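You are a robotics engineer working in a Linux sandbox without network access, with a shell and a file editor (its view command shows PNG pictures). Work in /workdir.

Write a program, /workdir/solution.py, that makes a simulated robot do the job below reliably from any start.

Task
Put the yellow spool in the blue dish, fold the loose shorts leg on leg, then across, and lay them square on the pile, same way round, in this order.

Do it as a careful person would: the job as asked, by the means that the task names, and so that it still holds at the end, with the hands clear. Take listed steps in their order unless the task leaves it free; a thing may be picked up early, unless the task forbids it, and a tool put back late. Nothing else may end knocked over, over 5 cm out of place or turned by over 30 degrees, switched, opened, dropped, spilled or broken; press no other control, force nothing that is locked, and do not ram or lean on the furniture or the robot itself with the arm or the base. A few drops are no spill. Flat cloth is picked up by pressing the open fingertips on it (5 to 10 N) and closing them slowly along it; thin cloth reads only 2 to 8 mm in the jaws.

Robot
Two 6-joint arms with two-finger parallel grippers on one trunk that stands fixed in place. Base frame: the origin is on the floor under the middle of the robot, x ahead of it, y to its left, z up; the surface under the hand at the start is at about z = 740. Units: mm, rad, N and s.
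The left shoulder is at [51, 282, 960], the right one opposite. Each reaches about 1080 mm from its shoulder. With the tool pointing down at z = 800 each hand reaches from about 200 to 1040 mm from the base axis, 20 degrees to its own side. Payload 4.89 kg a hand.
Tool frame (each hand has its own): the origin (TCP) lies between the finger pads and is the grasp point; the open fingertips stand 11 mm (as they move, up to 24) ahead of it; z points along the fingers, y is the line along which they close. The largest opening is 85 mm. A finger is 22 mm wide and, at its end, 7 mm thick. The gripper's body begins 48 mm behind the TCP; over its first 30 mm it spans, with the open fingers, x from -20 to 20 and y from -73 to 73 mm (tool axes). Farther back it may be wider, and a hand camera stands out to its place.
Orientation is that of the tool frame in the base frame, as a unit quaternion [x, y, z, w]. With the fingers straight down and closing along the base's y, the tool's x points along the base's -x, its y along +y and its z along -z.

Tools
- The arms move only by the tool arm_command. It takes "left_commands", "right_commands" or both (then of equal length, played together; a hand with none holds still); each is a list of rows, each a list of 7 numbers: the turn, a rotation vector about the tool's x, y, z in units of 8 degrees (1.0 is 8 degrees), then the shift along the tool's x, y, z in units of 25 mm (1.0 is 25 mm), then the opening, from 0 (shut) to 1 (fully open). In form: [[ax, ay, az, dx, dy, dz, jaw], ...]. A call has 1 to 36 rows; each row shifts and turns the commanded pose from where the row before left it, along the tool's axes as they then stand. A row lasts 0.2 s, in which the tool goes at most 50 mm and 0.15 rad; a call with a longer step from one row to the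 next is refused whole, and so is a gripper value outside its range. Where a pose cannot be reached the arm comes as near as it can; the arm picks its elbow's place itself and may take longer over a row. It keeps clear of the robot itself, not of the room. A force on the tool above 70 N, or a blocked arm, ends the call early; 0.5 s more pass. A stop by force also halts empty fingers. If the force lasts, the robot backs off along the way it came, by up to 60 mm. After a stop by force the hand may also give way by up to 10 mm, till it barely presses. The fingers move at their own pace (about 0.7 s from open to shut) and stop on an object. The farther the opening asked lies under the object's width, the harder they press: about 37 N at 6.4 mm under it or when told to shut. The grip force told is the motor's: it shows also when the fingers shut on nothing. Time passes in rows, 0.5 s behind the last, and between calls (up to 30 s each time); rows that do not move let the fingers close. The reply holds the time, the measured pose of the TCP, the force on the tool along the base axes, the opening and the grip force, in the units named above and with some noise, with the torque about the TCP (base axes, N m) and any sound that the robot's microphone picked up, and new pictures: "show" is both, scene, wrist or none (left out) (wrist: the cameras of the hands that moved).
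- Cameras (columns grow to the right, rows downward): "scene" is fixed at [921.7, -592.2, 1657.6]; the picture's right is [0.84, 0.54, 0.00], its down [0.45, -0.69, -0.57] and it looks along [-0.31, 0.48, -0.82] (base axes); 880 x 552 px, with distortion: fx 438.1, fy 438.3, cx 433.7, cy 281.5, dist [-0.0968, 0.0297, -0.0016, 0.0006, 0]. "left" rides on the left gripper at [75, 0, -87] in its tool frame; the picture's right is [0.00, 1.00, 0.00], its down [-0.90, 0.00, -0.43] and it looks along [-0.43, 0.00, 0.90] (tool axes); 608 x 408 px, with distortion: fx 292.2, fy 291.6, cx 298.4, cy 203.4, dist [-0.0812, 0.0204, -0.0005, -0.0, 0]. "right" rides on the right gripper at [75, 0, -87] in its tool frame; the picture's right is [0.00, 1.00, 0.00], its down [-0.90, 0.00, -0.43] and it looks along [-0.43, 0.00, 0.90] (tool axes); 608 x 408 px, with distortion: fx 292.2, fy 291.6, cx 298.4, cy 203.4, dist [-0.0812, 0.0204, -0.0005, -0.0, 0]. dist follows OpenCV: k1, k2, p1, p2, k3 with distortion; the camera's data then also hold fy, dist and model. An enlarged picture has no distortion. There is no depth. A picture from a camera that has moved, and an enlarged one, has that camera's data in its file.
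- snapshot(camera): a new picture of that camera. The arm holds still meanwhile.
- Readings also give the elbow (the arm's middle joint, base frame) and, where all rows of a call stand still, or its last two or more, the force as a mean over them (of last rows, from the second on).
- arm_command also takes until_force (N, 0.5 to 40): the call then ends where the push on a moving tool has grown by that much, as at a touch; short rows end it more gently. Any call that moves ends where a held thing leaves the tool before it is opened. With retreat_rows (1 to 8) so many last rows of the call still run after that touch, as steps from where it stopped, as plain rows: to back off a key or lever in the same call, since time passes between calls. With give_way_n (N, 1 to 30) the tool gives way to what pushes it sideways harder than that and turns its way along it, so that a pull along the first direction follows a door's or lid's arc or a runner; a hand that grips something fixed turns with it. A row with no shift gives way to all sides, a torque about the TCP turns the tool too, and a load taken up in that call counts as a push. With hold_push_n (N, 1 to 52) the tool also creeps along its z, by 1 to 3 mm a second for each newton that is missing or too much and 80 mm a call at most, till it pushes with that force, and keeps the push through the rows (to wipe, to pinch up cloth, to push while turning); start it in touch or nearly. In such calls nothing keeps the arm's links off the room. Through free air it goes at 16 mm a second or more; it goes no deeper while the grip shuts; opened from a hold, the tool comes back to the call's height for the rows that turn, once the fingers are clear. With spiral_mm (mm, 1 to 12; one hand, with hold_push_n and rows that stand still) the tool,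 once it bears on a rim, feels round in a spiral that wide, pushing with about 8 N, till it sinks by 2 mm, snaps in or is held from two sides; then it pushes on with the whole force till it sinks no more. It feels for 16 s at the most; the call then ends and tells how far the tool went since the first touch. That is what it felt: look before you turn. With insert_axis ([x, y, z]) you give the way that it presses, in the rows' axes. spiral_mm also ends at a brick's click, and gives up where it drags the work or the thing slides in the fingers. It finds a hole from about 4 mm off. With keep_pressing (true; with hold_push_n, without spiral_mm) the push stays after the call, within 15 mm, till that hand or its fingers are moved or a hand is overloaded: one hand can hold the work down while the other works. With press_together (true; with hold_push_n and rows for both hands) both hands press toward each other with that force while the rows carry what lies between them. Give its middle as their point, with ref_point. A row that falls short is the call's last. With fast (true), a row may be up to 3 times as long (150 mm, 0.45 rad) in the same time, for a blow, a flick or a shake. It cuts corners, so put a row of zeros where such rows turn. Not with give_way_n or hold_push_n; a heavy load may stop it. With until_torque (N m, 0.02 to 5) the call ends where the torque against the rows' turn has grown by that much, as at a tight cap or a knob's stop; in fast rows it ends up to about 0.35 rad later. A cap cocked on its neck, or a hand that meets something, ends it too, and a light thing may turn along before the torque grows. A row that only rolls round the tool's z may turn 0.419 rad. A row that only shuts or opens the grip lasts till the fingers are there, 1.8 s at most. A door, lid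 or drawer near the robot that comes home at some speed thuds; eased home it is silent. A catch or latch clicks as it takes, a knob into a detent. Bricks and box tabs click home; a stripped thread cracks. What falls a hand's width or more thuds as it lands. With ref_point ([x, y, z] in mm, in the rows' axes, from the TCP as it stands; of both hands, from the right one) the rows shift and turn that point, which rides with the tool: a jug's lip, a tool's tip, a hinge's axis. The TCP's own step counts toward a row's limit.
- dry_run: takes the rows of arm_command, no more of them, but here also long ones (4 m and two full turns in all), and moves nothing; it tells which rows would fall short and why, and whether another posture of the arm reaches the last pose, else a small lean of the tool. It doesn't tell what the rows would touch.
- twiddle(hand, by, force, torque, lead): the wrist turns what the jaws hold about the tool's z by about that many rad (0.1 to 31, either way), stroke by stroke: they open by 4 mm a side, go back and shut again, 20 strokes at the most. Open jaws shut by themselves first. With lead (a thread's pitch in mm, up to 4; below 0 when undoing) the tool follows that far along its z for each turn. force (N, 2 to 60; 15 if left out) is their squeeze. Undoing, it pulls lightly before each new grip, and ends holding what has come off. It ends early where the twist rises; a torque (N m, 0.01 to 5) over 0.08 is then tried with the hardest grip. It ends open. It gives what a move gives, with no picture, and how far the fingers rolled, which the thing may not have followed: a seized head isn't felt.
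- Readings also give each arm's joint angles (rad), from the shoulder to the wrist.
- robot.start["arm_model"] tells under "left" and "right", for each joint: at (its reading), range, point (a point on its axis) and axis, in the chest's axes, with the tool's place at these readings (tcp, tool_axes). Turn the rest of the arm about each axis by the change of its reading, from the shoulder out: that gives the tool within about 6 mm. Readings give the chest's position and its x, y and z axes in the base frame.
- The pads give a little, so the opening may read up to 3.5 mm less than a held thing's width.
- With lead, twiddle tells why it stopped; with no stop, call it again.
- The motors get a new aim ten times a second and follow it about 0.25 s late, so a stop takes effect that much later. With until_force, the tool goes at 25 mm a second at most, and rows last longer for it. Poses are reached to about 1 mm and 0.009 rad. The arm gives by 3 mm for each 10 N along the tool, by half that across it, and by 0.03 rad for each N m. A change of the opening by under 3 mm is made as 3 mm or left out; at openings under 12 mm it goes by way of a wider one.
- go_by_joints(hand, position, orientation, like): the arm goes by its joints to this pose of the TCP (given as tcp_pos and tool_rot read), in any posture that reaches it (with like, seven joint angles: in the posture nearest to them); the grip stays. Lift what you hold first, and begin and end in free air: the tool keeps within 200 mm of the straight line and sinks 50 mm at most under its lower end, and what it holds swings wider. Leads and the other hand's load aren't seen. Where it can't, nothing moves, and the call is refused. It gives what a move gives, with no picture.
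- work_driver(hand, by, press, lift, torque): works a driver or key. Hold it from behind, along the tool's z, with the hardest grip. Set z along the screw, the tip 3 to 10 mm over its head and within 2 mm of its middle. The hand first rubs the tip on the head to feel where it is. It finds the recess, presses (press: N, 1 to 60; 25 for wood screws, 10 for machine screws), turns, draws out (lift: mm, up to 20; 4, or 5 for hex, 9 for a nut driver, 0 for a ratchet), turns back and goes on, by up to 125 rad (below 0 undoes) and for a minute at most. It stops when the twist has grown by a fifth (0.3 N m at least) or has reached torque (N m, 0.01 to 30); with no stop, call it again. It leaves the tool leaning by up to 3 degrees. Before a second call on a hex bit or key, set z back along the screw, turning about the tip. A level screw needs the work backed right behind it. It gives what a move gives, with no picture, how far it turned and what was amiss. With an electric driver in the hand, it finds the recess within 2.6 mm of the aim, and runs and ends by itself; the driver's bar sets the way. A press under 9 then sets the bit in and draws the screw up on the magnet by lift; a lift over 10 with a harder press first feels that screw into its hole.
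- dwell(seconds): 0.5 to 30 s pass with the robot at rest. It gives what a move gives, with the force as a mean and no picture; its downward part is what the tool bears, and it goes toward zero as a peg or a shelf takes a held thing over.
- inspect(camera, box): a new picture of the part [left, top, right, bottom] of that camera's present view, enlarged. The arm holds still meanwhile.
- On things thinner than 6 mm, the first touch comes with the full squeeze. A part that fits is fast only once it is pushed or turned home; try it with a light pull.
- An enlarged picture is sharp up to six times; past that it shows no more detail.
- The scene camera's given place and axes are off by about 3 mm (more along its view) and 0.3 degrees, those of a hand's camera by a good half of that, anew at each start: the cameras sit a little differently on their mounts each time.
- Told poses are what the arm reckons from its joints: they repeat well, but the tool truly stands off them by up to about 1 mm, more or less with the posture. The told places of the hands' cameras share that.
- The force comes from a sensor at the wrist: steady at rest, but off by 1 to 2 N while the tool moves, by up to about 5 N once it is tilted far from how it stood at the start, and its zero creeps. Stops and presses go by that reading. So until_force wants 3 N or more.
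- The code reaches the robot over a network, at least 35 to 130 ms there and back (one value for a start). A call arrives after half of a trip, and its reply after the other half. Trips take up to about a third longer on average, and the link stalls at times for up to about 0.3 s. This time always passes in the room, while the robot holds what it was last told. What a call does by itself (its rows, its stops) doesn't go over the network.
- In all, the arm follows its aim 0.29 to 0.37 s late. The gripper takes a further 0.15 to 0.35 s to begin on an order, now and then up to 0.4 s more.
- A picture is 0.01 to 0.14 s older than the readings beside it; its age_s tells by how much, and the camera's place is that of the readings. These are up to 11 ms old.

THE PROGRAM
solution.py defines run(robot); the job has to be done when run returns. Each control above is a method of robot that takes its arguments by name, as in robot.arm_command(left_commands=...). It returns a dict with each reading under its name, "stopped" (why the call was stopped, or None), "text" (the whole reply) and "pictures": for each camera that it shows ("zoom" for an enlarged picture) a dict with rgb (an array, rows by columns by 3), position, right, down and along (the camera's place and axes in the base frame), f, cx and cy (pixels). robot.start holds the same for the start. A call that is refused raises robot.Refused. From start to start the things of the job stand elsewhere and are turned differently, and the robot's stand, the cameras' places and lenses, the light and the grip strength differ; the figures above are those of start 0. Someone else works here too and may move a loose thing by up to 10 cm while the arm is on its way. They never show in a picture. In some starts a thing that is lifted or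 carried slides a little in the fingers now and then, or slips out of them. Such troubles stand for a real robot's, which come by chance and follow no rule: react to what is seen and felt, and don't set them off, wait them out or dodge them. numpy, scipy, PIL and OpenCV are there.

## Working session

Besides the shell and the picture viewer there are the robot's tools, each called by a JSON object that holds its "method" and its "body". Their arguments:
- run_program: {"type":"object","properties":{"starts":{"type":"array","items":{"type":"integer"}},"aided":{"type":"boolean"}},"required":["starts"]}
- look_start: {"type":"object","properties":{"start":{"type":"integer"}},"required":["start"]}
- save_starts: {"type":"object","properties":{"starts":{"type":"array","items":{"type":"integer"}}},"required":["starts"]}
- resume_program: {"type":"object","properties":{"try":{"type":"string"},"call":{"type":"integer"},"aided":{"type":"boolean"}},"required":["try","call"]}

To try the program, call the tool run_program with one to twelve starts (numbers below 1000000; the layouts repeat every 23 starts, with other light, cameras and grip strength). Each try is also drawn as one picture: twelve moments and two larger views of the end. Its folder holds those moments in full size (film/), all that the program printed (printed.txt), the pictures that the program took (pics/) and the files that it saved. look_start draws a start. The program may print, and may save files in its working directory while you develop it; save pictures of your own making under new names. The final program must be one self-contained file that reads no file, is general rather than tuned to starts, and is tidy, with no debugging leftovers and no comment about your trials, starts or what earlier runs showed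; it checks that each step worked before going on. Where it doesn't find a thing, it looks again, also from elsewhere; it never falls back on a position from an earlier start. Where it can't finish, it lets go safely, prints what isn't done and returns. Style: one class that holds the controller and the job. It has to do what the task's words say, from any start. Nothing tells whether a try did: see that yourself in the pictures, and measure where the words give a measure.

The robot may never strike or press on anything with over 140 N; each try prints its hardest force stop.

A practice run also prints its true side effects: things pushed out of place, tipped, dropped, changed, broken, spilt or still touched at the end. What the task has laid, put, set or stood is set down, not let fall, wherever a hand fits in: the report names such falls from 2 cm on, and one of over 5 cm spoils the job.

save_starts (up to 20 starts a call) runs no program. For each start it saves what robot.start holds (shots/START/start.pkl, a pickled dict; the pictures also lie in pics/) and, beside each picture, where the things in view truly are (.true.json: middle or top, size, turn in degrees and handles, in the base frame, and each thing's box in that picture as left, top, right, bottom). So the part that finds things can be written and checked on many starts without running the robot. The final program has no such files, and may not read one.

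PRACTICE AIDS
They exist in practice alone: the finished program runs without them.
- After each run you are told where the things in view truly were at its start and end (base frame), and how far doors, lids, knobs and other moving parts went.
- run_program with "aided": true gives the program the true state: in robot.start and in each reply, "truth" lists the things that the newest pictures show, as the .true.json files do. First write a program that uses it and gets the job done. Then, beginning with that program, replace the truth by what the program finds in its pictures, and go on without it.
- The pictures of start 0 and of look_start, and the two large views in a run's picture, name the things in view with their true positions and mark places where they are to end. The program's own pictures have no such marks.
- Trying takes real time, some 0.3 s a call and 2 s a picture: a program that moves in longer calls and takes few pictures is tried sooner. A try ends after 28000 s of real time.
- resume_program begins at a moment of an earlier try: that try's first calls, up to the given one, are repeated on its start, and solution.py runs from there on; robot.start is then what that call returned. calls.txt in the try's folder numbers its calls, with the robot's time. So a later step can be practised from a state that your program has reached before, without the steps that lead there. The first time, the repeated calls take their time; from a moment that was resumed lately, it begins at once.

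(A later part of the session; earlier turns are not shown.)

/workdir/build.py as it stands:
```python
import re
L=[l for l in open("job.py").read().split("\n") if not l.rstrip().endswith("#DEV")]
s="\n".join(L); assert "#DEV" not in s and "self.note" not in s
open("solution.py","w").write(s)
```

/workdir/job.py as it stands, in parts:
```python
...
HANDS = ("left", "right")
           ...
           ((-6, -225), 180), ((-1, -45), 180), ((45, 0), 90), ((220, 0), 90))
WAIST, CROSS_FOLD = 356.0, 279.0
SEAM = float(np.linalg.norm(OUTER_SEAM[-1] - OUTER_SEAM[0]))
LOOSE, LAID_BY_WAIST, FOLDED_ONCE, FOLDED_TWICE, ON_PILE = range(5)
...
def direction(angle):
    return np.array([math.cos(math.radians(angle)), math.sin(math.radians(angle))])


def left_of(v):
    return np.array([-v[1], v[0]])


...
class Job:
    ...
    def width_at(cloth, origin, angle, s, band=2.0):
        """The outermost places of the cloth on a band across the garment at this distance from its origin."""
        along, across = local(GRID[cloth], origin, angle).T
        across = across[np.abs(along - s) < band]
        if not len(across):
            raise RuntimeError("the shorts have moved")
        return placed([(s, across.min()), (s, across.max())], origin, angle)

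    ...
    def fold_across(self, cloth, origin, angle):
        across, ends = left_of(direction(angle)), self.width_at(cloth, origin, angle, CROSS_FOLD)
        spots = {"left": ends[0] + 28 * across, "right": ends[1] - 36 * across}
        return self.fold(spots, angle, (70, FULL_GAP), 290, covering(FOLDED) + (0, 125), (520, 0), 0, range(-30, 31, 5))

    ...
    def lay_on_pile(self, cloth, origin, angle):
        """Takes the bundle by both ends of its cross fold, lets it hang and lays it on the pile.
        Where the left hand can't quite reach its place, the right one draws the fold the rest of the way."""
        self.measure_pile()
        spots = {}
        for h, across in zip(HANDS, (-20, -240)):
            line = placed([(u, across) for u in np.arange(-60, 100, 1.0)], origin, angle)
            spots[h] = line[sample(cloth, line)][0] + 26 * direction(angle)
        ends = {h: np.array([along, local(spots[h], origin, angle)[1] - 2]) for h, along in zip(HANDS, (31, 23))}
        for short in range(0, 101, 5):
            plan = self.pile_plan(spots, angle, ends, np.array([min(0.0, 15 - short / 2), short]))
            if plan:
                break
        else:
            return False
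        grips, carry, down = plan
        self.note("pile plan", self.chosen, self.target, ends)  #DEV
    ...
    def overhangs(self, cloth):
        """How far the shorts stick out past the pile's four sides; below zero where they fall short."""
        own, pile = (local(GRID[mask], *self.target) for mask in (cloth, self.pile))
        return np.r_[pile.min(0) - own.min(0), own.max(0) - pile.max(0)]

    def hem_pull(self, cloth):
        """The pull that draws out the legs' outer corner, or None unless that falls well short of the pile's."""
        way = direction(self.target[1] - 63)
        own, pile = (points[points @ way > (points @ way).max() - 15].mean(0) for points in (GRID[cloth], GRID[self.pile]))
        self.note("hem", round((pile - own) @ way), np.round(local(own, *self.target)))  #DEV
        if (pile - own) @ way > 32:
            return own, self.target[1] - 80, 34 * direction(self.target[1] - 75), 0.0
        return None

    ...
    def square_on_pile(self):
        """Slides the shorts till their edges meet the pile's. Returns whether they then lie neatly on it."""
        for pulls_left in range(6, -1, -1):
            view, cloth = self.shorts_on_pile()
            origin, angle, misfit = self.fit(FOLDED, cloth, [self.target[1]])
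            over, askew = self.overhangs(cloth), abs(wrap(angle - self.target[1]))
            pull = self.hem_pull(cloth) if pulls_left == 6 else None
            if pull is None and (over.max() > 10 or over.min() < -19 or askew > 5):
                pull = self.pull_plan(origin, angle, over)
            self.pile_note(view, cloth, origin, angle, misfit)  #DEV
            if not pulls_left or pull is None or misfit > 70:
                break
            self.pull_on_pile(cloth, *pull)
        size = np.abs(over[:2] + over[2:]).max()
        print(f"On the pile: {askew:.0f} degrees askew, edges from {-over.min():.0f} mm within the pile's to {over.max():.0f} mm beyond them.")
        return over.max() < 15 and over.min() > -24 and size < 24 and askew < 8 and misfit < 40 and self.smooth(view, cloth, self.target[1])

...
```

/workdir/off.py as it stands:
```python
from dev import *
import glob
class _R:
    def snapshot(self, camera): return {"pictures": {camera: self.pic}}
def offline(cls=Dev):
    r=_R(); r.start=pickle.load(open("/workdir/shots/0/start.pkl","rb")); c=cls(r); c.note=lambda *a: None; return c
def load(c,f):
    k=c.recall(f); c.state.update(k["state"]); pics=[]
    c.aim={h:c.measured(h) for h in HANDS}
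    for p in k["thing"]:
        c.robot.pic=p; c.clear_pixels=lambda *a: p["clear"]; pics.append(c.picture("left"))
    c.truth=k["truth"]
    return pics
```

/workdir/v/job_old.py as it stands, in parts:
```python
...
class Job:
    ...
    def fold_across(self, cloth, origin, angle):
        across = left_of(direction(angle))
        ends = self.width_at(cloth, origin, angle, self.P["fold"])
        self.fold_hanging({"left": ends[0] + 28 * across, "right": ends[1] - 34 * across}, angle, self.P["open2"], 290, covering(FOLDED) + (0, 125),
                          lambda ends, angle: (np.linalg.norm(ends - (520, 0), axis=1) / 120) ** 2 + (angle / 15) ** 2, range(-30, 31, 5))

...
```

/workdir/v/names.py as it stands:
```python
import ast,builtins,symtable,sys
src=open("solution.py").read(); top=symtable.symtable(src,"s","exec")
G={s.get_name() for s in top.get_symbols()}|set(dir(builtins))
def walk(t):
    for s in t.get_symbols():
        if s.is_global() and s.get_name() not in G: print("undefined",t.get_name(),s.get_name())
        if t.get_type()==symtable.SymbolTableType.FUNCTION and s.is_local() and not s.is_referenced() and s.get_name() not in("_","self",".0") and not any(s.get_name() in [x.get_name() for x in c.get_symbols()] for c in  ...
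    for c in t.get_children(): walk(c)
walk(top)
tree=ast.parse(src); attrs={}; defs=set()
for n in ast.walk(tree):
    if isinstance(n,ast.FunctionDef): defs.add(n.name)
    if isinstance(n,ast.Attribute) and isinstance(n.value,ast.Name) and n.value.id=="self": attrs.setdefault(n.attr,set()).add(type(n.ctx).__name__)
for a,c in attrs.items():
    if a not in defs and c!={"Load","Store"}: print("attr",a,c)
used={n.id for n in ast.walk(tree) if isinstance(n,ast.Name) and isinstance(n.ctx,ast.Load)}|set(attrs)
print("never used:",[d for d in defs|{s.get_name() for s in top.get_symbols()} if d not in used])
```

```bash
cd /workdir && sed -n 850,935p job.py; cat v/e.py; cat v/t.py | head -80
```

```text
        for tip, inward in corners:
            for _, (p, rot), _ in self.grips(h, tip + 22 * inward, heading(inward) + 90, 0.6)[:12]:
                if self.feasible([{h: (p,)}], {**self.aim, h: (p + 70 * UP, rot)}):
                    return self.pinch({h: (p, rot)})
        raise RuntimeError("no corner of the shorts is within reach")

    def lay_plans(self, span, run, footprint, bias, angles=range(-30, 31, 5)):
        """Places for laying what hangs from both hands, best first, as (the hands' last middle, the garment's heading).
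        The hands come over the run, which is below zero toward the robot; the footprint is given from their middle."""
        plans, ends = [], self.spots(25)
        for angle in angles:
            ahead = direction(angle)
            cost = self.clutter(ends[:, None] + placed(footprint, (0, 0), angle)) + bias(ends, angle)
            for h in HANDS:
                last = ends + SIDE[h] * span / 2 * left_of(ahead)
                first = last - run * ahead
                cost += (np.maximum(self.reach(h, last) - 900, 0) / 60) ** 2 + 100 * (self.reach(h, last) > 1030)
                cost += (np.maximum(self.reach(h, first) - 950, 0) / 30) ** 2 + (np.maximum(first[:, 0] - self.wall + 70, 0) / 30) ** 2
                cost += 100 * ((last[:, 0] > self.wall - 70) | (self.reach(h, last) < 335)) + (np.maximum(290 - first[:, 0], 0) / 30) ** 2
                cost += (np.maximum(self.table[0, 0] + 75 - last[:, 0], 0) / 20) ** 2
            plans += [(cost[i], ends[i], angle) for i in np.argsort(cost)[:6]]
        return [plan[1:] for plan in sorted(plans, key=lambda plan: plan[0])]

    def lay_legs(self, poses, end, angle, span, run, drop, lean=0.0):
        """The legs that lift the cloth from these grips till it hangs, and those that lay it down to end here,
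        with the fingertips leaning back over it."""
        (left, _), (right, _) = poses["left"], poses["right"]
        line, held, ahead = heading(left - right), dist(left, right), direction(angle)
        swing, middle = wrap(angle + 90 - line), (left + right)[:2] / 2
        start, sway = end - run * ahead, abs(ahead[1]) * span / 2
        start = start + (np.clip(start[0], 295 + sway, min(self.wall - 60, 1020) - sway) - start[0]) * ahead

        def pair(place, height, width, share=1.0, lean=0.0):
            leg = {}
            for h in HANDS:
                p = at(place + SIDE[h] * width / 2 * direction(line + share * swing), TABLE_TOP + height)
                yaw = yaw_of(poses[h][1]) + share * swing
                leg[h] = (p, tool(yaw, lean, heading(start - end))) if lean else self.reach_for(h, p, yaw)
            return leg

        low = max(left[2], right[2]) - TABLE_TOP
        lift = [{"step": BRISK, **pair(middle + share * (start - middle), low + rise * (drop + 30 - low), min(held, span), share)}
                for share, rise in ((0.3, 0.25), (0.65, 0.65), (1.0, 1.0))]
        down = [{"step": 38, **pair(start + share * (end - start), height, span, 1.0, lean * share)}
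                for share, height in ((0.5, 0.47 * drop + 20), (0.93, 50 + lean / 5), (1.0, 28 + lean / 5))]
        return lift + [{"rows": 2}], down

    def stretch(self, most):
        """Draws the hands apart till the cloth between them is taut."""
        line = self.pos("left") - self.pos("right")
        gain = (most - np.linalg.norm(line)) / 2
        if gain > 4:
            wide = {h: self.reach_for(h, self.pos(h) + SIDE[h] * gain * unit(line), yaw_of(self.aim[h][1])) for h in HANDS}
            self.move({"step": 10, **wide}, until_force=4)
        self.expect_cloth(HANDS)
        return dist(self.pos("left"), self.pos("right"))

    # ---------------------------------------------------------------- spreading the shorts

    def shake_out(self, cloth):
        """Works from any grip to two far corners, by taking the lowest one in turn, and lays the shorts by those.
        Each new shake begins at another place."""
        self.travel({"right": self.rest_pose("right")})
        self.shakes, self.lays = self.shakes + 1, 0
        if area_of(cloth) < 60000 and self.shakes % 2:
            depth = distance_to(~cloth)
            p = at(GRID[depth > 0.8 * depth.max()].mean(0), TABLE_TOP + 75)
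            self.travel({"left": self.reach_for("left", p + 100 * UP, 0, 1.0)})
            self.move({"left": (p,), "step": 25}, {"left": (None, None, 0.0)})
            self.move({"step": 30, **self.raised(["left"], 60)})
            self.expect_cloth(["left"])
        else:
            rim = outline(cloth)
            tips = [(rim[i], inward) for i, _, inward in sorted(corners_of(rim, 25), key=lambda c: dist(rim[c[0]], self.shorts_at))]
            skip = (self.shakes - 2) % max(len(tips), 1)
            self.pinch_corner("left", tips[skip:] + tips[:skip])
        self.take_tail("right", self.trail("left", *((570, 190, 660, 400) if self.shakes == 1 else (640, 250, 620, 400))))
        self.move({"left": (None, None, 0.7), **self.raised(["right"], 40)}, self.raised(HANDS, 60))
        self.take_tail("left", self.trail("right", 680, 340, 560, 440))
        self.lay_by_far_corners()

    def lay(self, end, angle, span, run, drop, taut):
        """Lifts what both hands hold, draws it taut, to the given width at most, and lays it down."""
        self.move(*self.lay_legs(self.aim, end, angle, span, run, drop)[0])
        span = min(self.stretch(taut) - 8, taut - 90 if run < 0 else taut)
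        self.note("lay", end, angle, "span", span)  #DEV
import sys,json; sys.path.insert(0,"/workdir")
from off import *
import solution as S
from PIL import Image
def raw(f):
    p={k:(np.array(v) if isinstance(v,list) else v) for k,v in json.load(open(f)).items()}; p["rgb"]=np.array(Image.open(f[:-5]+".png").convert("RGB")); return p
c=offline(S.Job); c.table=np.array([[200,-1300],[1200,800.]]); px=int(sys.argv[1]); ims=[]
def prep(p):
    c.robot.pic=p; m=np.ones(p["rgb"].shape[:2],bool); m[int(len(m)*.74):]=0; c.clear_pixels=lambda *a: m; return c.picture("right")
for d in sys.argv[2:]:
    fs=sorted(glob.glob(d+"/pics/*_right.json")); P=[raw(f) for f in fs]
    near=lambda a,b: dist(a["position"],b["position"])<25
    last=max(i for i,p in enumerate(P) if p["position"][2]>1250)
    first=last
    while near(P[first-1],P[last]): first-=1
    bare,end=prep(P[first]),prep(P[last])
    mid=back_project(bare,[(bare["cx"],bare["cy"]-50)],772)[0,:2]
    v=c.chart([bare],32); pile=min(blobs(c.cloth_in(v),30000),key=lambda m: dist(GRID[m].mean(0),mid)); c.pile=ndimage.binary_fill_holes(pile)
    o,a,m=c.fit(FOLDED,c.pile); c.target=(o,a); c.bare_pile=c.chart([bare],44); c.look_at_pile=lambda: [end]
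    view,cloth=c.shorts_on_pile(); o2,a2,m2=c.fit(FOLDED,cloth,[a]); ov=c.overhangs(cloth)
    print(d[5:],"looks",last-first,f"askew {wrap(a2-a):.1f} misfit {m2:.0f} over(near,right,far,left)",np.round(ov),"size diff",np.round(ov[:2]+ov[2:]),"target",np.round(o),round(a,1))
    k=px/400; G=placed(np.dstack(np.meshgrid(np.linspace(330,-70,px),np.linspace(60,-340,px),indexing="ij")),o,a)
    u,w,_=project(end,np.dstack([G,np.full(G.shape[:2],784)])); im=cv2.remap(end["rgb"],u.astype(np.float32),w.astype(np.float32),cv2.INTER_CUBIC).astype(np.float32)
    im=np.ascontiguousarray((np.clip(im/np.percentile(im,85),0,1)**.6*255).astype(np.uint8)[...,::-1]); q=lambda p: np.int32(np.round(((60,330)-np.array(p)[...,::-1])*k))
    cv2.polylines(im,[q(local(outline(c.pile),o,a))],True,(0,0,255),1); cv2.putText(im,d[5:],(3,14),0,0.5,(255,0,0),1); ims.append(im)
n=1920//px; ims+=[np.zeros_like(ims[0])]*(-len(ims)%min(n,len(ims)))
cv2.imwrite("v/s.jpg",np.vstack([np.hstack(ims[i:i+n]) for i in range(0,len(ims),n)]))
import sys; sys.path.insert(0,"/workdir")
from off import *
class F(Dev):
    def move(self,*legs,**o):
        if not self.feasible(legs): print("   INFEASIBLE move", sys._getframe(1).f_code.co_name, sys._getframe(2).f_code.co_name, [{h:(np.round(v[0]) if v and v[0] is not None else None) for h,v in l.items() if h in HANDS} for l in legs])
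        for h,t in self.tracks(legs).items():
            worst=(99,)
            for p,rot,_ in t:
                b=self.posture(h,p,rot,2)
                if b is None: continue
                q=np.abs(local(b[:,:2],*self.dish)); d=np.linalg.norm(np.c_[np.maximum(q-(55,45),0),np.maximum(b[:,2]-762,0)],axis=1)
                d=np.minimum(d,np.linalg.norm(np.c_[np.maximum(q-(35,35),0),np.maximum(b[:,2]-780,0)],axis=1))-LINK_RADII
                worst=min(worst,(round(d.min()),int(d.argmin())//7,np.round(p).tolist()))
            if worst[0]<25: print("   DISH",h,worst,sys._getframe(1).f_code.co_name)
        for h,t in self.tracks(legs).items(): self.aim[h]=t[-1][:2]; self.jaw[h]=t[-1][2]
    def expect_cloth(self,h): pass
    show=keep=peek=snap=lambda *a,**k: None
    def gap(self,h): return 10
    def stretch(self,m): return m-50
    def take_tail(self,h,way): self.pinch_corner(h,[(self.pos(OTHER[h])[:2]-450*way,way)])
    def lay(self,end,angle,*a): self.last=(end,angle); return super().lay(end,angle,*a)
    def look_at_shorts(self,h): self.up(); return None, self.zipped
    def up(self): self.travel({x:self.view_pose(x,(650,SIDE[x]*200+100),660) for x in HANDS})
    def measure_pile(self): self.travel({"left":self.rest_pose("left"),"right":self.view_pose("right",GRID[self.pile].mean(0),500)})
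L=json.load(open("/workdir/v/layouts.json")); mode=sys.argv[1]
for n in (sys.argv[2:] or L):
    l=L[n]; c=offline(F); c.nearer=float(os.environ.get('X',0.5)); t=time.time(); A=l["angle"]; c.target=(placed((-1,14),l["origin"],A),A); c.pile=filled(placed(FOLDED,*c.target)); c.dish=(np.array(l["dish"]),l["dish_yaw"])
    far=l["table"][1][0] if l["table"] else round((l["dish"][0]+258)/50)*50+4
    c.table=np.array([[far-758,-950],[far,l["table"][1][1] if l["table"] else 648.]]); c.wall=far-15; c.mark_obstacles(); c.dish_filled=True; c.shorts_at=np.array([far-400,250.])
    print(n,c.table.tolist()); c.note=lambda *a: print("    ",*a) if a[0] not in ("trail","lay","bridge") and (mode!="pile" or a[0]=="pile plan") else None
    m=filled(c.shorts_at+np.array([110*direction(a) for a in range(0,360,30)]))
    try:
      if mode=="all":
        c.shake_out(m); c.up(); c.shorts_at=np.array([far-400,250.]); c.shake_out(m); e,a=c.last; c.up()
        m=filled(placed([(0,-310),(400,-178),(400,178),(0,310)],e,a))
        print("     hems", c.lay_by_hems(m,placed([(0,-310),(460,300)],e,a))); e,a=c.last; c.up(); m=filled(placed([(0,-310),(400,-178),(400,178),(0,310)],e,a))
        assert c.lay_by_waist(m,placed([(400,-178),(400,178)],e,a)); e,a=c.last; o=e+15*direction(a); a+=180; c.up()
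        c.zipped=filled(placed(np.vstack([OUTER_SEAM,OUTER_SEAM[::-1]*(1,-1)]),o,a))
        assert c.fold_leg_on_leg(filled(placed(SPREAD,o,a)),o,a); c.up(); a=195; o=c.shorts_at-placed((230,120),(0,0),a)
      else: a=195; o=np.array([far-758+480,300.])
      c.up(); assert c.fold_across(filled(placed(HALVED,o,a)),o,a); c.up(); o=c.shorts_at+(-130,145)
      assert c.lay_on_pile(filled(placed(FOLDED,o,0)),o,0); c.measure_pile()
    except (RuntimeError,AssertionError,TypeError) as e: print("   ERR",repr(e),e.__traceback__.tb_lineno)
    print("  t",round(time.time()-t,1))
```

```bash
cd /workdir && python3 - <<'E'
s=open('job.py').read()
def rep(a,b):
    global s
    assert s.count(a)==1,a
    s=s.replace(a,b)
rep("""WAIST, CROSS_FOLD = 356.0, 279.0
""","""WAIST = 356.0
# How far from the waist the cross fold is held, at its inner and its outer end.
CROSS_FOLD = (269.0, 284.0)
# How far the pile's rounded rim reaches past its silhouette: near, right, far and left.
PILE_RIM = np.array([-2.0, 6.0, 4.0, 4.0])
""")
rep("""        across, ends = left_of(direction(angle)), self.width_at(cloth, origin, angle, CROSS_FOLD)
        spots = {"left": ends[0] + 28 * across, "right": ends[1] - 36 * across}
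""","""        across = left_of(direction(angle))
        inner, outer = (self.width_at(cloth, origin, angle, s)[end] for end, s in enumerate(CROSS_FOLD))
        spots = {"left": inner + 28 * across, "right": outer - 36 * across}
""")
rep("zip(HANDS, (31, 23))","zip(HANDS, (33, 21))")
rep("return np.r_[pile.min(0) - own.min(0), own.max(0) - pile.max(0)]","return np.r_[pile.min(0) - own.min(0), own.max(0) - pile.max(0)] - PILE_RIM")
rep("if (pile - own) @ way > 32:","if (pile - own) @ way > 32 or self.overhangs(cloth)[1::2].sum() < -22:")
rep("(over.max() > 10 or over.min() < -19 or askew > 5)","(over.max() > 9 or over.min() < -18 or askew > 5)")
rep("""        print(f"On the pile: {askew:.0f} degrees askew, edges from {-over.min():.0f} mm within the pile's to {over.max():.0f} mm beyond them.")
        return over.max() < 15 and over.min() > -24 and size < 24 and""","""        print(f"On the pile: {askew:.0f} degrees askew, edges within {np.abs(over).max():.0f} mm and size within {size:.0f} mm of the pile's.")
        return over.max() < 14 and over.min() > -24 and size < 23 and""")
open('job.py','w').write(s)
E
python3 build.py && python3 v/names.py | grep -v ^unused; python3 v/smoke3.py | tail -15
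```

```text
never used: ['work', '__init__']
299 17 False stage 3 ['travel', 'gather', 'fold', 'release']
299 20 False stage 4 ['travel', 'gather', 'lay_on_pile', 'release']
310 18 False stage 0 ['travel', 'gather', 'lay', 'stretch', 'lay', 'release']
The fold did not come out right; spreading the shorts again.
310 37 False stage 0 ['travel', 'gather', 'lay', 'stretch', 'lay', 'release']
290 18 False stage 0 ['travel', 'gather', 'tug_waist', 'release']
310 32 False stage 2 ['travel', 'gather', 'release', 'travel', 'gather', 'release', 'travel', 'gather', 'release', 'travel', 'gather', 'pinch', 'travel', 'gather', 'pinch', 'travel', 'gather', 'fold', 'release']
310 14 False stage 0 ['travel', 'gather', 'lay', 'stretch', 'lay', 'release']
On the pile: 2 degrees askew, edges within 23 mm and size within 18 mm of the pile's.
The shorts are not neat on the pile; folding them again.
293 False 0 Not done: the shorts would not lie flat, so they are not folded and not on the pile. ['travel', 'gather', 'pull_on_pile', 'release', 'travel', 'gather', 'pull_on_pile', 'release', 'travel', 'gather', 'pull_on_pile', 'release', 'travel', 'gather', 'pull_on_pile', 'release', 'travel', 'gather', 'pull_on_pile', 'release', 'travel', 'gather', 'pull_on_pile', 'release', 'travel', 'gather', 'carry_to_free_place', 'release']
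On the pile: 5 degrees askew, edges within 31 mm and size within 14 mm of the pile's.
The shorts are not neat on the pile; folding them again.
298 False 0 Not done: the shorts would not lie flat, so they are not folded and not on the pile. ['travel', 'gather', 'pull_on_pile', 'release', 'travel', 'gather', 'pull_on_pile', 'release', 'travel', 'gather', 'pull_on_pile', 'release', 'travel', 'gather', 'pull_on_pile', 'release', 'travel', 'gather', 'pull_on_pile', 'release', 'travel', 'gather', 'pull_on_pile', 'release', 'travel', 'gather', 'carry_to_free_place', 'release']
['put_down', 'travel', 'carry_to_free_place', 'release'] 0
```

```bash
cd /workdir && nproc; (for g in "0 1 2 3 4 5" "6 7 8 9 10 11" "12 13 14 15 16 17" "18 19 20 21 22"; do python3 v/t.py all $g > "v/t_${g%% *}.txt" 2>&1 & done; wait); cat v/t_0.txt v/t_6.txt v/t_12.txt v/t_18.txt | grep -E "INFEAS|DISH|ERR|Trace|pile plan|^[0-9]" | cut -c1-170
```

```text
2
0 [[348.0, -950.0], [1106.0, 648.0]]
     pile plan (array([0., 0.]), [0, 0, 0, 6, 9, 12, 15, 18, 18, 21], 0, [(20, 20), (-12, 20)], [[41, 38, 38, 35, 32, 28, 26, 25, 26, 28], [3, 3, 3, 3, 0, 3, 8, 17, 20, 2
1 [[196.0, -950.0], [954.0, 698.0]]
     pile plan (array([0., 0.]), [0, 0, 0, 0, 0, 0, 0, 0, 0, 3], 0, [(20, -8), (-12, 20)], [[23, 20, 20, 20, 20, 20, 20, 21, 21, 21], [9, 12, 12, 12, 12, 13, 15, 17, 20, 
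2 [[248.0, -950.0], [1006.0, 600.0]]
     pile plan (array([-10.,  50.]), [0, 0, 21, 33, 42, 45, 48, 48, 48, 48], 0, [(28, 20), (-12, 20)], [[71, 71, 64, 56, 62, 58, 62, 55, 52, 43], [3, 3, 3, 3, 3, 3, 3, 3,
3 [[190.0, -950.0], [948.0, 694.0]]
     pile plan (array([0., 0.]), [0, 0, 0, 0, 0, 0, 0, 0, 0, 0], 0, [(20, -8), (-12, 20)], [[20, 20, 20, 20, 20, 20, 20, 21, 21, 21], [12, 12, 12, 12, 12, 13, 15, 17, 20,
4 [[350.0, -950.0], [1108.0, 742.0]]
     pile plan (array([0., 0.]), [0, 0, 0, 3, 6, 9, 12, 15, 18, 18], 0, [(20, 20), (-12, 20)], [[38, 38, 35, 32, 29, 25, 24, 25, 26, 28], [11, 3, 3, 0, 3, 6, 12, 17, 20, 
5 [[296.0, -950.0], [1054.0, 648.0]]
     pile plan (array([0., 0.]), [0, 0, 0, 0, 0, 0, 0, 6, 9, 9], 0, [(28, 20), (-12, 20)], [[37, 37, 34, 28, 28, 29, 30, 31, 33, 34], [3, 3, 6, 12, 12, 13, 15, 17, 20, 23
6 [[296.0, -950.0], [1054.0, 598.0]]
     pile plan (array([0., 0.]), [0, 0, 6, 6, 9, 12, 21, 24, 24, 27], 0, [(20, 20), (-12, 20)], [[47, 44, 44, 41, 40, 35, 33, 26, 26, 28], [3, 3, 3, 3, 0, 3, 8, 12, 20, 2
7 [[394.0, -950.0], [1152.0, 404.0]]
     pile plan (array([ 0., 15.]), [0, 15, 15, 24, 24, 24, 24, 27, 27, 30], 0, [(32, 20), (-12, 20)], [[60, 67, 59, 64, 55, 59, 55, 59, 58, 56], [3, 3, 3, 3, 3, 3, 3, 3, 
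8 [[296.0, -950.0], [1054.0, 652.0]]
     pile plan (array([0., 0.]), [0, 0, 0, 0, 0, 6, 12, 15, 18, 18], 0, [(20, 20), (-12, 20)], [[38, 38, 35, 32, 26, 21, 23, 25, 26, 28], [3, 3, 3, 0, 6, 13, 15, 17, 20, 
9 [[396.0, -950.0], [1154.0, 648.0]]
     pile plan (array([0., 0.]), [0, 0, 0, 0, 0, 0, 6, 12, 15, 18], 0, [(20, 20), (-12, 20)], [[38, 35, 32, 26, 20, 21, 23, 25, 26, 28], [3, 3, 0, 6, 12, 13, 15, 17, 20, 
10 [[246.0, -950.0], [1004.0, 446.0]]
     pile plan (array([ 0., 25.]), [0, 12, 18, 18, 18, 18, 18, 18, 18, 18], 0, [(32, -8), (-12, 20)], [[50, 50, 50, 50, 49, 44, 48, 45, 50, 56], [3, 3, 3, 3, 3, 3, 3, 3, 
11 [[246.0, -950.0], [1004.0, 648.0]]
     pile plan (array([0., 0.]), [0, 3, 3, 15, 24, 33, 36, 39, 42, 42], 0, [(28, 20), (-12, 20)], [[64, 56, 56, 56, 54, 53, 51, 40, 40, 34], [3, 3, 3, 3, 3, 3, 3, 15, 17,
12 [[194.0, -950.0], [952.0, 648.0]]
     pile plan (array([0., 0.]), [0, 0, 3, 3, 3, 3, 3, 3, 3, 3], 0, [(32, 20), (-12, 20)], [[35, 35, 35, 35, 35, 35, 35, 36, 43, 44], [9, 9, 9, 9, 9, 9, 12, 15, 20, 23]])
13 [[346.0, -950.0], [1104.0, 648.0]]
     pile plan (array([0., 0.]), [0, 0, 0, 0, 0, 0, 0, 3, 6, 9], 0, [(20, 20), (-12, 20)], [[29, 26, 23, 20, 20, 21, 23, 25, 26, 28], [3, 6, 9, 12, 12, 13, 15, 17, 20, 23
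14 [[346.0, -950.0], [1104.0, 648.0]]
     pile plan (array([0., 0.]), [0, 0, 3, 12, 18, 21, 24, 27, 30, 30], 0, [(20, 20), (-12, 20)], [[56, 56, 55, 52, 48, 42, 36, 32, 33, 28], [3, 3, 3, 3, 3, 3, 1, 15, 20,
15 [[196.0, -950.0], [954.0, 648.0]]
     pile plan (array([0., 0.]), [0, 0, 0, 0, 6, 9, 12, 12, 21, 21], 0, [(20, 6), (-12, 20)], [[41, 41, 40, 32, 29, 24, 20, 20, 21, 21], [3, 3, 0, 0, 3, 6, 15, 17, 20, 23
16 [[346.0, -950.0], [1104.0, 648.0]]
     pile plan (array([0., 0.]), [0, 0, 0, 0, 0, 0, 0, 0, 6, 9], 0, [(20, 20), (-12, 20)], [[29, 26, 20, 20, 20, 21, 23, 25, 26, 28], [3, 6, 12, 12, 12, 13, 15, 17, 20, 2
17 [[444.0, -950.0], [1202.0, 646.0]]
     pile plan (array([0., 0.]), [0, 21, 21, 39, 42, 42, 45, 48, 48, 48], 0, [(28, 20), (-12, 20)], [[67, 64, 56, 64, 62, 58, 53, 55, 49, 43], [23, 16, 16, 11, 3, 3, 3, 3
18 [[196.0, -950.0], [954.0, 648.0]]
     pile plan (array([0., 0.]), [0, 0, 0, 0, 0, 0, 0, 0, 3, 3], 0, [(20, -22), (-12, 20)], [[23, 23, 20, 20, 20, 21, 23, 25, 28, 29], [9, 9, 12, 12, 12, 13, 15, 17, 20, 
19 [[296.0, -950.0], [1054.0, 648.0]]
     pile plan (array([0., 0.]), [0, 0, 0, 6, 6, 15, 18, 21, 24, 24], 0, [(20, 20), (-12, 20)], [[44, 44, 41, 38, 35, 33, 26, 25, 26, 28], [3, 3, 3, 3, 3, 6, 8, 17, 20, 2
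20 [[346.0, -950.0], [1104.0, 648.0]]
     pile plan (array([0., 0.]), [0, 0, 0, 0, 0, 0, 6, 12, 18, 21], 0, [(20, 20), (-12, 20)], [[41, 38, 32, 26, 20, 21, 23, 25, 26, 28], [3, 3, 0, 6, 12, 13, 15, 17, 20, 
21 [[196.0, -950.0], [954.0, 650.0]]
     pile plan (array([0., 0.]), [0, 0, 0, 0, 0, 0, 0, 0, 0, 3], 0, [(20, 6), (-12, 20)], [[23, 20, 20, 20, 20, 20, 20, 20, 21, 21], [9, 12, 12, 12, 12, 13, 15, 17, 20, 2
22 [[348.0, -950.0], [1106.0, 600.0]]
     pile plan (array([ 0., 30.]), [0, 12, 24, 27, 27, 30, 33, 33, 36, 39], 0, [(32, 20), (-12, 20)], [[60, 60, 68, 60, 59, 59, 55, 56, 57, 51], [11, 11, 3, 3, 3, 3, 3, 3
```

```bash
cd /workdir && cp job.py v/job_039.py && cp solution.py v/solution_039.py && grep -c "DEV" solution.py; python3 -c "import ast;ast.parse(open('solution.py').read())"
```

```text
0
```

{"method": "run_program", "body": {"starts": [412,413,414,415,416,417,418,419,420,421,422,423]}}

```text
start 412: the program ran to its end; ended at 574 s after 260 calls; force stops 0; side effects: none; picture: runs/039_start412/film.png
truly, at the start (base frame, mm): yellow spool middle [514.0, -260.0, 758.0], turned 166.0 degrees; fold dish top [698.0, -370.0, 744.0], turned -90.0 degrees; loose pinstripe shorts middle [495.0, 318.0, 776.0], its own corners (two of the hem, then the upper outer ends) [[448.0, 337.0, 741.0], [436.0, 220.0, 741.0], [543.0, 192.0, 744.0], [587.0, 336.0, 742.0]], the middle of its top edge [504.0, 241.0, 741.0], 17% lying open; blue dish middle [698.0, -370.0, 751.0], turned -90.0 degrees; folded pinstripe shorts middle [469.0, -495.0, 764.0], turned -83.0 degrees; folded pinstripe shorts middle [453.0, -506.0, 748.0], turned -85.0 degrees
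truly, at the end (base frame, mm): yellow spool middle [697.0, -366.0, 762.0], turned 90.0 degrees; fold dish top [698.0, -370.0, 744.0], turned -90.0 degrees; loose pinstripe shorts middle [453.0, -478.0, 783.0], its own corners (two of the hem, then the upper outer ends) [[535.0, -636.0, 793.0], [541.0, -631.0, 781.0], [589.0, -509.0, 807.0], [609.0, -470.0, 782.0]], the middle of its top edge [569.0, -338.0, 798.0], 30% lying open; folded pinstripe shorts middle [469.0, -495.0, 764.0], turned -83.0 degrees; folded pinstripe shorts middle [453.0, -506.0, 748.0], turned -85.0 degrees
The fold did not come out right; spreading the shorts again.
Setting down and looking again: a place is out of reach
Setting down and looking again: a place is out of reach
On the pile: 0 degrees askew, edges within 7 mm and size within 9 mm of the pile's.
The spool is in the dish, and the shorts lie folded on the pile.

start 413: the program ran to its end; ended at 619 s after 262 calls; force stops 0; side effects: none; picture: runs/039_start413/film.png
truly, at the start (base frame, mm): yellow spool middle [634.0, -106.0, 758.0], turned -79.0 degrees; fold dish top [848.0, -420.0, 744.0], turned -90.0 degrees; loose pinstripe shorts middle [691.0, 202.0, 776.0], its own corners (two of the hem, then the upper outer ends) [[642.0, 219.0, 741.0], [636.0, 101.0, 741.0], [745.0, 78.0, 744.0], [781.0, 224.0, 742.0]], the middle of its top edge [703.0, 125.0, 741.0], 17% lying open
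truly, at the end (base frame, mm): yellow spool middle [848.0, -414.0, 762.0], turned 90.0 degrees; fold dish top [848.0, -420.0, 744.0], turned -90.0 degrees; loose pinstripe shorts middle [691.0, -650.0, 785.0], its own corners (two of the hem, then the upper outer ends) [[719.0, -770.0, 774.0], [745.0, -814.0, 786.0], [838.0, -685.0, 776.0], [834.0, -727.0, 780.0]], the middle of its top edge [837.0, -546.0, 806.0], 29% lying open
Setting down and looking again: the shorts are not in the hand
On the pile: 0 degrees askew, edges within 11 mm and size within 18 mm of the pile's.
The spool is in the dish, and the shorts lie folded on the pile.

start 414: the program ran to its end; ended at 349 s after 163 calls; force stops 0; side effects: none; picture: runs/039_start414/film.png
truly, at the start (base frame, mm): yellow spool middle [540.0, -40.0, 758.0], turned -140.0 degrees; fold dish top [848.0, -370.0, 744.0], turned -90.0 degrees; loose pinstripe shorts middle [645.0, 306.0, 776.0], its own corners (two of the hem, then the upper outer ends) [[594.0, 303.0, 741.0], [634.0, 191.0, 741.0], [743.0, 212.0, 744.0], [721.0, 361.0, 742.0]], the middle of its top edge [686.0, 239.0, 741.0], 17% lying open; blue dish middle [848.0, -370.0, 751.0], turned -90.0 degrees; folded pinstripe shorts middle [587.0, -610.0, 764.0], turned -84.0 degrees; folded pinstripe shorts middle [571.0, -621.0, 748.0], turned -86.0 degrees
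truly, at the end (base frame, mm): yellow spool middle [848.0, -369.0, 762.0], turned 89.0 degrees; fold dish top [848.0, -370.0, 744.0], turned -90.0 degrees; loose pinstripe shorts middle [572.0, -595.0, 782.0], its own corners (two of the hem, then the upper outer ends) [[627.0, -734.0, 782.0], [648.0, -756.0, 795.0], [734.0, -608.0, 772.0], [701.0, -633.0, 803.0]], the middle of its top edge [690.0, -448.0, 793.0], 30% lying open; folded pinstripe shorts middle [587.0, -610.0, 764.0], turned -84.0 degrees; folded pinstripe shorts middle [571.0, -621.0, 748.0], turned -86.0 degrees
On the pile: 0 degrees askew, edges within 9 mm and size within 13 mm of the pile's.
The spool is in the dish, and the shorts lie folded on the pile.

start 415: the program ran to its end; ended at 722 s after 312 calls; force stops 1, the hardest at 70 N; side effects: none; picture: runs/039_start415/film.png
truly, at the start (base frame, mm): yellow spool middle [432.0, -47.0, 758.0], turned 99.0 degrees; fold dish top [698.0, -320.0, 744.0], turned -90.0 degrees; loose pinstripe shorts middle [459.0, 385.0, 776.0], its own corners (two of the hem, then the upper outer ends) [[408.0, 389.0, 741.0], [432.0, 273.0, 741.0], [543.0, 279.0, 744.0], [541.0, 429.0, 742.0]], the middle of its top edge [491.0, 313.0, 741.0], 17% lying open; blue dish middle [698.0, -320.0, 751.0], turned -90.0 degrees
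truly, at the end (base frame, mm): yellow spool middle [698.0, -319.0, 762.0], turned 90.0 degrees; fold dish top [698.0, -320.0, 744.0], turned -90.0 degrees; loose pinstripe shorts middle [417.0, -527.0, 783.0], its own corners (two of the hem, then the upper outer ends) [[498.0, -671.0, 773.0], [496.0, -672.0, 802.0], [580.0, -551.0, 790.0], [556.0, -539.0, 806.0]], the middle of its top edge [549.0, -378.0, 788.0], 30% lying open; folded pinstripe shorts middle [435.0, -541.0, 764.0], turned -82.0 degrees; folded pinstripe shorts middle [420.0, -552.0, 748.0], turned -84.0 degrees
The pinch was cut short: stopped in row 8 (right hand): the force on the tool passed its limit at 70 N (the readings are from after the stop); the commanded pose is now the measured one
On the pile: 1 degrees askew, edges within 8 mm and size within 8 mm of the pile's.
The spool is in the dish, and the shorts lie folded on the pile.

start 416: the program ran to its end; ended at 359 s after 178 calls; force stops 0; side effects: none; picture: runs/039_start416/film.png
truly, at the start (base frame, mm): yellow spool middle [468.0, -125.0, 758.0], turned -155.0 degrees; fold dish top [535.0, -300.0, 744.0], turned 5.0 degrees; loose pinstripe shorts middle [568.0, 206.0, 776.0], its own corners (two of the hem, then the upper outer ends) [[520.0, 222.0, 741.0], [515.0, 104.0, 741.0], [624.0, 83.0, 744.0], [659.0, 229.0, 742.0]], the middle of its top edge [582.0, 129.0, 741.0], 18% lying open; blue dish middle [535.0, -300.0, 751.0], turned 5.0 degrees
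truly, at the end (base frame, mm): yellow spool middle [543.0, -299.0, 762.0], turned 5.0 degrees; fold dish top [535.0, -300.0, 744.0], turned 5.0 degrees; loose pinstripe shorts middle [627.0, -678.0, 785.0], its own corners (two of the hem, then the upper outer ends) [[616.0, -765.0, 774.0], [624.0, -839.0, 783.0], [771.0, -767.0, 784.0], [747.0, -783.0, 777.0]], the middle of its top edge [808.0, -642.0, 805.0], 28% lying open
On the pile: 0 degrees askew, edges within 12 mm and size within 20 mm of the pile's.
The spool is in the dish, and the shorts lie folded on the pile.

start 417: the program ran to its end; ended at 424 s after 187 calls; force stops 0; side effects: none; picture: runs/039_start417/film.png
truly, at the start (base frame, mm): yellow spool middle [400.0, -153.0, 758.0], turned -16.0 degrees; fold dish top [698.0, -320.0, 744.0], turned -90.0 degrees; loose pinstripe shorts middle [403.0, 299.0, 776.0], its own corners (two of the hem, then the upper outer ends) [[352.0, 304.0, 741.0], [373.0, 187.0, 741.0], [484.0, 190.0, 744.0], [487.0, 340.0, 742.0]], the middle of its top edge [433.0, 226.0, 741.0], 17% lying open; blue dish middle [698.0, -320.0, 751.0], turned -90.0 degrees; folded pinstripe shorts middle [440.0, -518.0, 764.0], turned -78.0 degrees; folded pinstripe shorts middle [426.0, -527.0, 748.0], turned -81.0 degrees
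truly, at the end (base frame, mm): yellow spool middle [699.0, -322.0, 762.0], turned -90.0 degrees; fold dish top [698.0, -320.0, 744.0], turned -90.0 degrees; loose pinstripe shorts middle [414.0, -502.0, 783.0], its own corners (two of the hem, then the upper outer ends) [[515.0, -662.0, 784.0], [511.0, -623.0, 800.0], [570.0, -508.0, 779.0], [562.0, -523.0, 786.0]], the middle of its top edge [517.0, -343.0, 796.0], 29% lying open; folded pinstripe shorts middle [440.0, -518.0, 764.0], turned -78.0 degrees; folded pinstripe shorts middle [426.0, -527.0, 748.0], turned -81.0 degrees
Setting down and looking again: stopped in row 21 (right hand): the held thing left the tool; the commanded pose is now the measured one
On the pile: 3 degrees askew, edges within 9 mm and size within 9 mm of the pile's.
The spool is in the dish, and the shorts lie folded on the pile.

start 418: the program ran to its end; ended at 648 s after 252 calls; force stops 1, the hardest at 70 N; side effects: none; picture: runs/039_start418/film.png
truly, at the start (base frame, mm): yellow spool middle [692.0, 98.0, 758.0], turned 2.0 degrees; fold dish top [848.0, -270.0, 744.0], turned -90.0 degrees; loose pinstripe shorts middle [643.0, 362.0, 776.0], its own corners (two of the hem, then the upper outer ends) [[592.0, 358.0, 741.0], [632.0, 248.0, 741.0], [741.0, 269.0, 744.0], [718.0, 417.0, 742.0]], the middle of its top edge [685.0, 296.0, 741.0], 17% lying open
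truly, at the end (base frame, mm): yellow spool middle [847.0, -273.0, 762.0], turned -90.0 degrees; fold dish top [848.0, -270.0, 744.0], turned -90.0 degrees; loose pinstripe shorts middle [691.0, -525.0, 783.0], its own corners (two of the hem, then the upper outer ends) [[800.0, -654.0, 805.0], [802.0, -662.0, 774.0], [833.0, -534.0, 798.0], [846.0, -540.0, 784.0]], the middle of its top edge [802.0, -375.0, 781.0], 28% lying open
Setting down and looking again: stopped in row 11 (right hand): the held thing left the tool; the commanded pose is now the measured one
The pinch was cut short: stopped in row 7 (left hand): the force on the tool passed its limit at 70 N (the readings are from after the stop); the commanded pose is now the measured one
Setting down and looking again: stopped in row 10 (left hand): the held thing left the tool; the commanded pose is now the measured one
On the pile: 1 degrees askew, edges within 7 mm and size within 13 mm of the pile's.
The spool is in the dish, and the shorts lie folded on the pile.

start 419: the program ran to its end; ended at 289 s after 133 calls; force stops 0; side effects: none; picture: runs/039_start419/film.png
truly, at the start (base frame, mm): yellow spool middle [560.0, -167.0, 758.0], turned 73.0 degrees; fold dish top [798.0, -420.0, 744.0], turned -90.0 degrees; loose pinstripe shorts middle [536.0, 252.0, 776.0], its own corners (two of the hem, then the upper outer ends) [[485.0, 250.0, 741.0], [523.0, 138.0, 741.0], [633.0, 157.0, 744.0], [613.0, 306.0, 742.0]], the middle of its top edge [577.0, 185.0, 741.0], 17% lying open; folded pinstripe shorts middle [569.0, -553.0, 764.0], turned -81.0 degrees; blue dish middle [798.0, -420.0, 751.0], turned -90.0 degrees; folded pinstripe shorts middle [554.0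, -564.0, 748.0], turned -83.0 degrees
truly, at the end (base frame, mm): yellow spool middle [798.0, -417.0, 762.0], turned 90.0 degrees; fold dish top [798.0, -420.0, 744.0], turned -90.0 degrees; loose pinstripe shorts middle [552.0, -538.0, 782.0], its own corners (two of the hem, then the upper outer ends) [[627.0, -690.0, 784.0], [649.0, -681.0, 801.0], [718.0, -550.0, 778.0], [699.0, -560.0, 788.0]], the middle of its top edge [672.0, -386.0, 804.0], 30% lying open; folded pinstripe shorts middle [569.0, -553.0, 764.0], turned -81.0 degrees; folded pinstripe shorts middle [554.0, -564.0, 748.0], turned -83.0 degrees
The pinch was cut short: stopped in row 6 (left hand): the held thing left the tool; the commanded pose is now the measured one
On the pile: 2 degrees askew, edges within 8 mm and size within 10 mm of the pile's.
The spool is in the dish, and the shorts lie folded on the pile.

start 420: the program ran to its end; ended at 287 s after 130 calls; force stops 0; side effects: none; picture: runs/039_start420/film.png
truly, at the start (base frame, mm): yellow spool middle [623.0, -141.0, 758.0], turned -48.0 degrees; fold dish top [798.0, -420.0, 744.0], turned -90.0 degrees; loose pinstripe shorts middle [577.0, 289.0, 776.0], its own corners (two of the hem, then the upper outer ends) [[526.0, 295.0, 741.0], [544.0, 179.0, 741.0], [655.0, 179.0, 744.0], [661.0, 329.0, 742.0]], the middle of its top edge [605.0, 216.0, 741.0], 18% lying open; blue dish middle [798.0, -420.0, 751.0], turned -90.0 degrees
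truly, at the end (base frame, mm): yellow spool middle [799.0, -416.0, 762.0], turned 90.0 degrees; fold dish top [798.0, -420.0, 744.0], turned -90.0 degrees; loose pinstripe shorts middle [524.0, -632.0, 783.0], its own corners (two of the hem, then the upper outer ends) [[569.0, -805.0, 783.0], [574.0, -783.0, 796.0], [677.0, -686.0, 781.0], [647.0, -704.0, 780.0]], the middle of its top edge [684.0, -536.0, 796.0], 30% lying open; folded pinstripe shorts middle [535.0, -649.0, 764.0], turned -96.0 degrees; folded pinstripe shorts middle [516.0, -652.0, 748.0], turned -99.0 degrees
On the pile: 1 degrees askew, edges within 5 mm and size within 4 mm of the pile's.
The spool is in the dish, and the shorts lie folded on the pile.

start 421: the program ran to its end; ended at 275 s after 119 calls; force stops 0; side effects: none; picture: runs/039_start421/film.png
truly, at the start (base frame, mm): yellow spool middle [759.0, -353.0, 758.0], turned -121.0 degrees; fold dish top [898.0, -620.0, 744.0], turned -90.0 degrees; loose pinstripe shorts middle [673.0, -33.0, 776.0], its own corners (two of the hem, then the upper outer ends) [[628.0, -10.0, 741.0], [606.0, -126.0, 741.0], [710.0, -163.0, 744.0], [767.0, -24.0, 742.0]], the middle of its top edge [675.0, -111.0, 741.0], 17% lying open; folded pinstripe shorts middle [604.0, -709.0, 764.0], turned -88.0 degrees; folded pinstripe shorts middle [585.0, -723.0, 748.0], turned -91.0 degrees
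truly, at the end (base frame, mm): yellow spool middle [898.0, -623.0, 762.0], turned -90.0 degrees; fold dish top [898.0, -620.0, 744.0], turned -90.0 degrees; loose pinstripe shorts middle [588.0, -691.0, 783.0], its own corners (two of the hem, then the upper outer ends) [[659.0, -831.0, 781.0], [651.0, -855.0, 783.0], [751.0, -716.0, 776.0], [724.0, -726.0, 794.0]], the middle of its top edge [722.0, -556.0, 792.0], 30% lying open; folded pinstripe shorts middle [604.0, -709.0, 764.0], turned -88.0 degrees
On the pile: 2 degrees askew, edges within 6 mm and size within 2 mm of the pile's.
The spool is in the dish, and the shorts lie folded on the pile.

start 422: the program ran to its end; ended at 320 s after 138 calls; force stops 0; side effects: none; picture: runs/039_start422/film.png
truly, at the start (base frame, mm): yellow spool middle [357.0, -123.0, 758.0], turned 108.0 degrees; fold dish top [588.0, -161.0, 744.0], turned -179.0 degrees; loose pinstripe shorts middle [555.0, 299.0, 776.0], its own corners (two of the hem, then the upper outer ends) [[504.0, 300.0, 741.0], [536.0, 186.0, 741.0], [646.0, 199.0, 744.0], [634.0, 349.0, 742.0]], the middle of its top edge [592.0, 230.0, 741.0], 17% lying open; blue dish middle [588.0, -161.0, 751.0], turned -179.0 degrees
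truly, at the end (base frame, mm): yellow spool middle [588.0, -160.0, 762.0], turned 0.0 degrees; fold dish top [588.0, -161.0, 744.0], turned -179.0 degrees; loose pinstripe shorts middle [632.0, -505.0, 783.0], its own corners (two of the hem, then the upper outer ends) [[725.0, -642.0, 796.0], [701.0, -671.0, 782.0], [780.0, -539.0, 798.0], [787.0, -537.0, 784.0]], the middle of its top edge [762.0, -363.0, 786.0], 30% lying open; folded pinstripe shorts middle [651.0, -526.0, 764.0], turned -85.0 degrees; folded pinstripe shorts middle [634.0, -538.0, 748.0], turned -88.0 degrees
Setting down and looking again: stopped in row 11 (right hand): the held thing left the tool; the commanded pose is now the measured one
On the pile: 1 degrees askew, edges within 6 mm and size within 5 mm of the pile's.
The spool is in the dish, and the shorts lie folded on the pile.

start 423: the program ran to its end; ended at 376 s after 163 calls; force stops 0; side effects: none; picture: runs/039_start423/film.png
truly, at the start (base frame, mm): yellow spool middle [693.0, -167.0, 758.0], turned -134.0 degrees; fold dish top [898.0, -320.0, 744.0], turned -90.0 degrees; loose pinstripe shorts middle [687.0, 334.0, 776.0], its own corners (two of the hem, then the upper outer ends) [[642.0, 357.0, 741.0], [620.0, 240.0, 741.0], [725.0, 204.0, 744.0], [780.0, 344.0, 742.0]], the middle of its top edge [690.0, 256.0, 741.0], 17% lying open; folded pinstripe shorts middle [617.0, -489.0, 764.0], turned -91.0 degrees; folded pinstripe shorts middle [598.0, -501.0, 748.0], turned -94.0 degrees; blue dish middle [898.0, -320.0, 751.0], turned -90.0 degrees
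truly, at the end (base frame, mm): yellow spool middle [900.0, -319.0, 762.0], turned 90.0 degrees; fold dish top [898.0, -320.0, 744.0], turned -90.0 degrees; loose pinstripe shorts middle [600.0, -478.0, 783.0], its own corners (two of the hem, then the upper outer ends) [[676.0, -635.0, 773.0], [648.0, -633.0, 808.0], [763.0, -501.0, 779.0], [717.0, -531.0, 781.0]], the middle of its top edge [742.0, -373.0, 803.0], 30% lying open; folded pinstripe shorts middle [617.0, -489.0, 764.0], turned -91.0 degrees; folded pinstripe shorts middle [598.0, -501.0, 748.0], turned -94.0 degrees
On the pile: 1 degrees askew, edges within 7 mm and size within 7 mm of the pile's.
The spool is in the dish, and the shorts lie folded on the pile.
```

```bash
cd /workdir && python3 v/e.py 480 runs/039_start4*
```

```text
039_start412 looks 2 askew -0.1 misfit 11 over(near,right,far,left) [-1.  7.  6.  2.] size diff [4. 9.] target [ 319. -360.] 7.0
039_start413 looks 4 askew 0.3 misfit 23 over(near,right,far,left) [  2. -11.  -5.  -6.] size diff [ -4. -18.] target [ 583. -512.] -2.4
039_start414 looks 4 askew -0.0 misfit 13 over(near,right,far,left) [6. 9. 7. 4.] size diff [13. 12.] target [ 439. -476.] 6.2
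039_start415 looks 1 askew -0.6 misfit 18 over(near,right,far,left) [ 2. -0.  3. -8.] size diff [ 6. -8.] target [ 284. -410.] 8.0
039_start416 looks 5 askew 1.1 misfit 27 over(near,right,far,left) [  6. -12.   4.  -7.] size diff [ 11. -19.] target [ 581. -507.] -23.2
039_start417 looks 1 askew 2.5 misfit 14 over(near,right,far,left) [ 0.  6. -9.  3.] size diff [-9.  9.] target [ 279. -398.] 11.8
039_start418 looks 1 askew -1.3 misfit 20 over(near,right,far,left) [-0. -6. -4. -8.] size diff [ -4. -14.] target [ 539. -420.] 15.3
039_start419 looks 1 askew 1.9 misfit 11 over(near,right,far,left) [-0. -8.  5. -2.] size diff [  5. -10.] target [ 415. -426.] 9.1
039_start420 looks 1 askew -0.7 misfit 11 over(near,right,far,left) [-1.  1.  2. -5.] size diff [ 0. -4.] target [ 421. -483.] -6.4
039_start421 looks 1 askew 1.6 misfit 12 over(near,right,far,left) [-2. -6.  4.  7.] size diff [2. 1.] target [ 467. -564.] 1.3
039_start422 looks 1 askew 0.6 misfit 10 over(near,right,far,left) [ 2. -5. -6.  0.] size diff [-5. -4.] target [ 506. -384.] 4.5
039_start423 looks 2 askew 0.5 misfit 19 over(near,right,far,left) [ 2. -2.  3. -7.] size diff [ 5. -9.] target [ 489. -334.] -1.0
```

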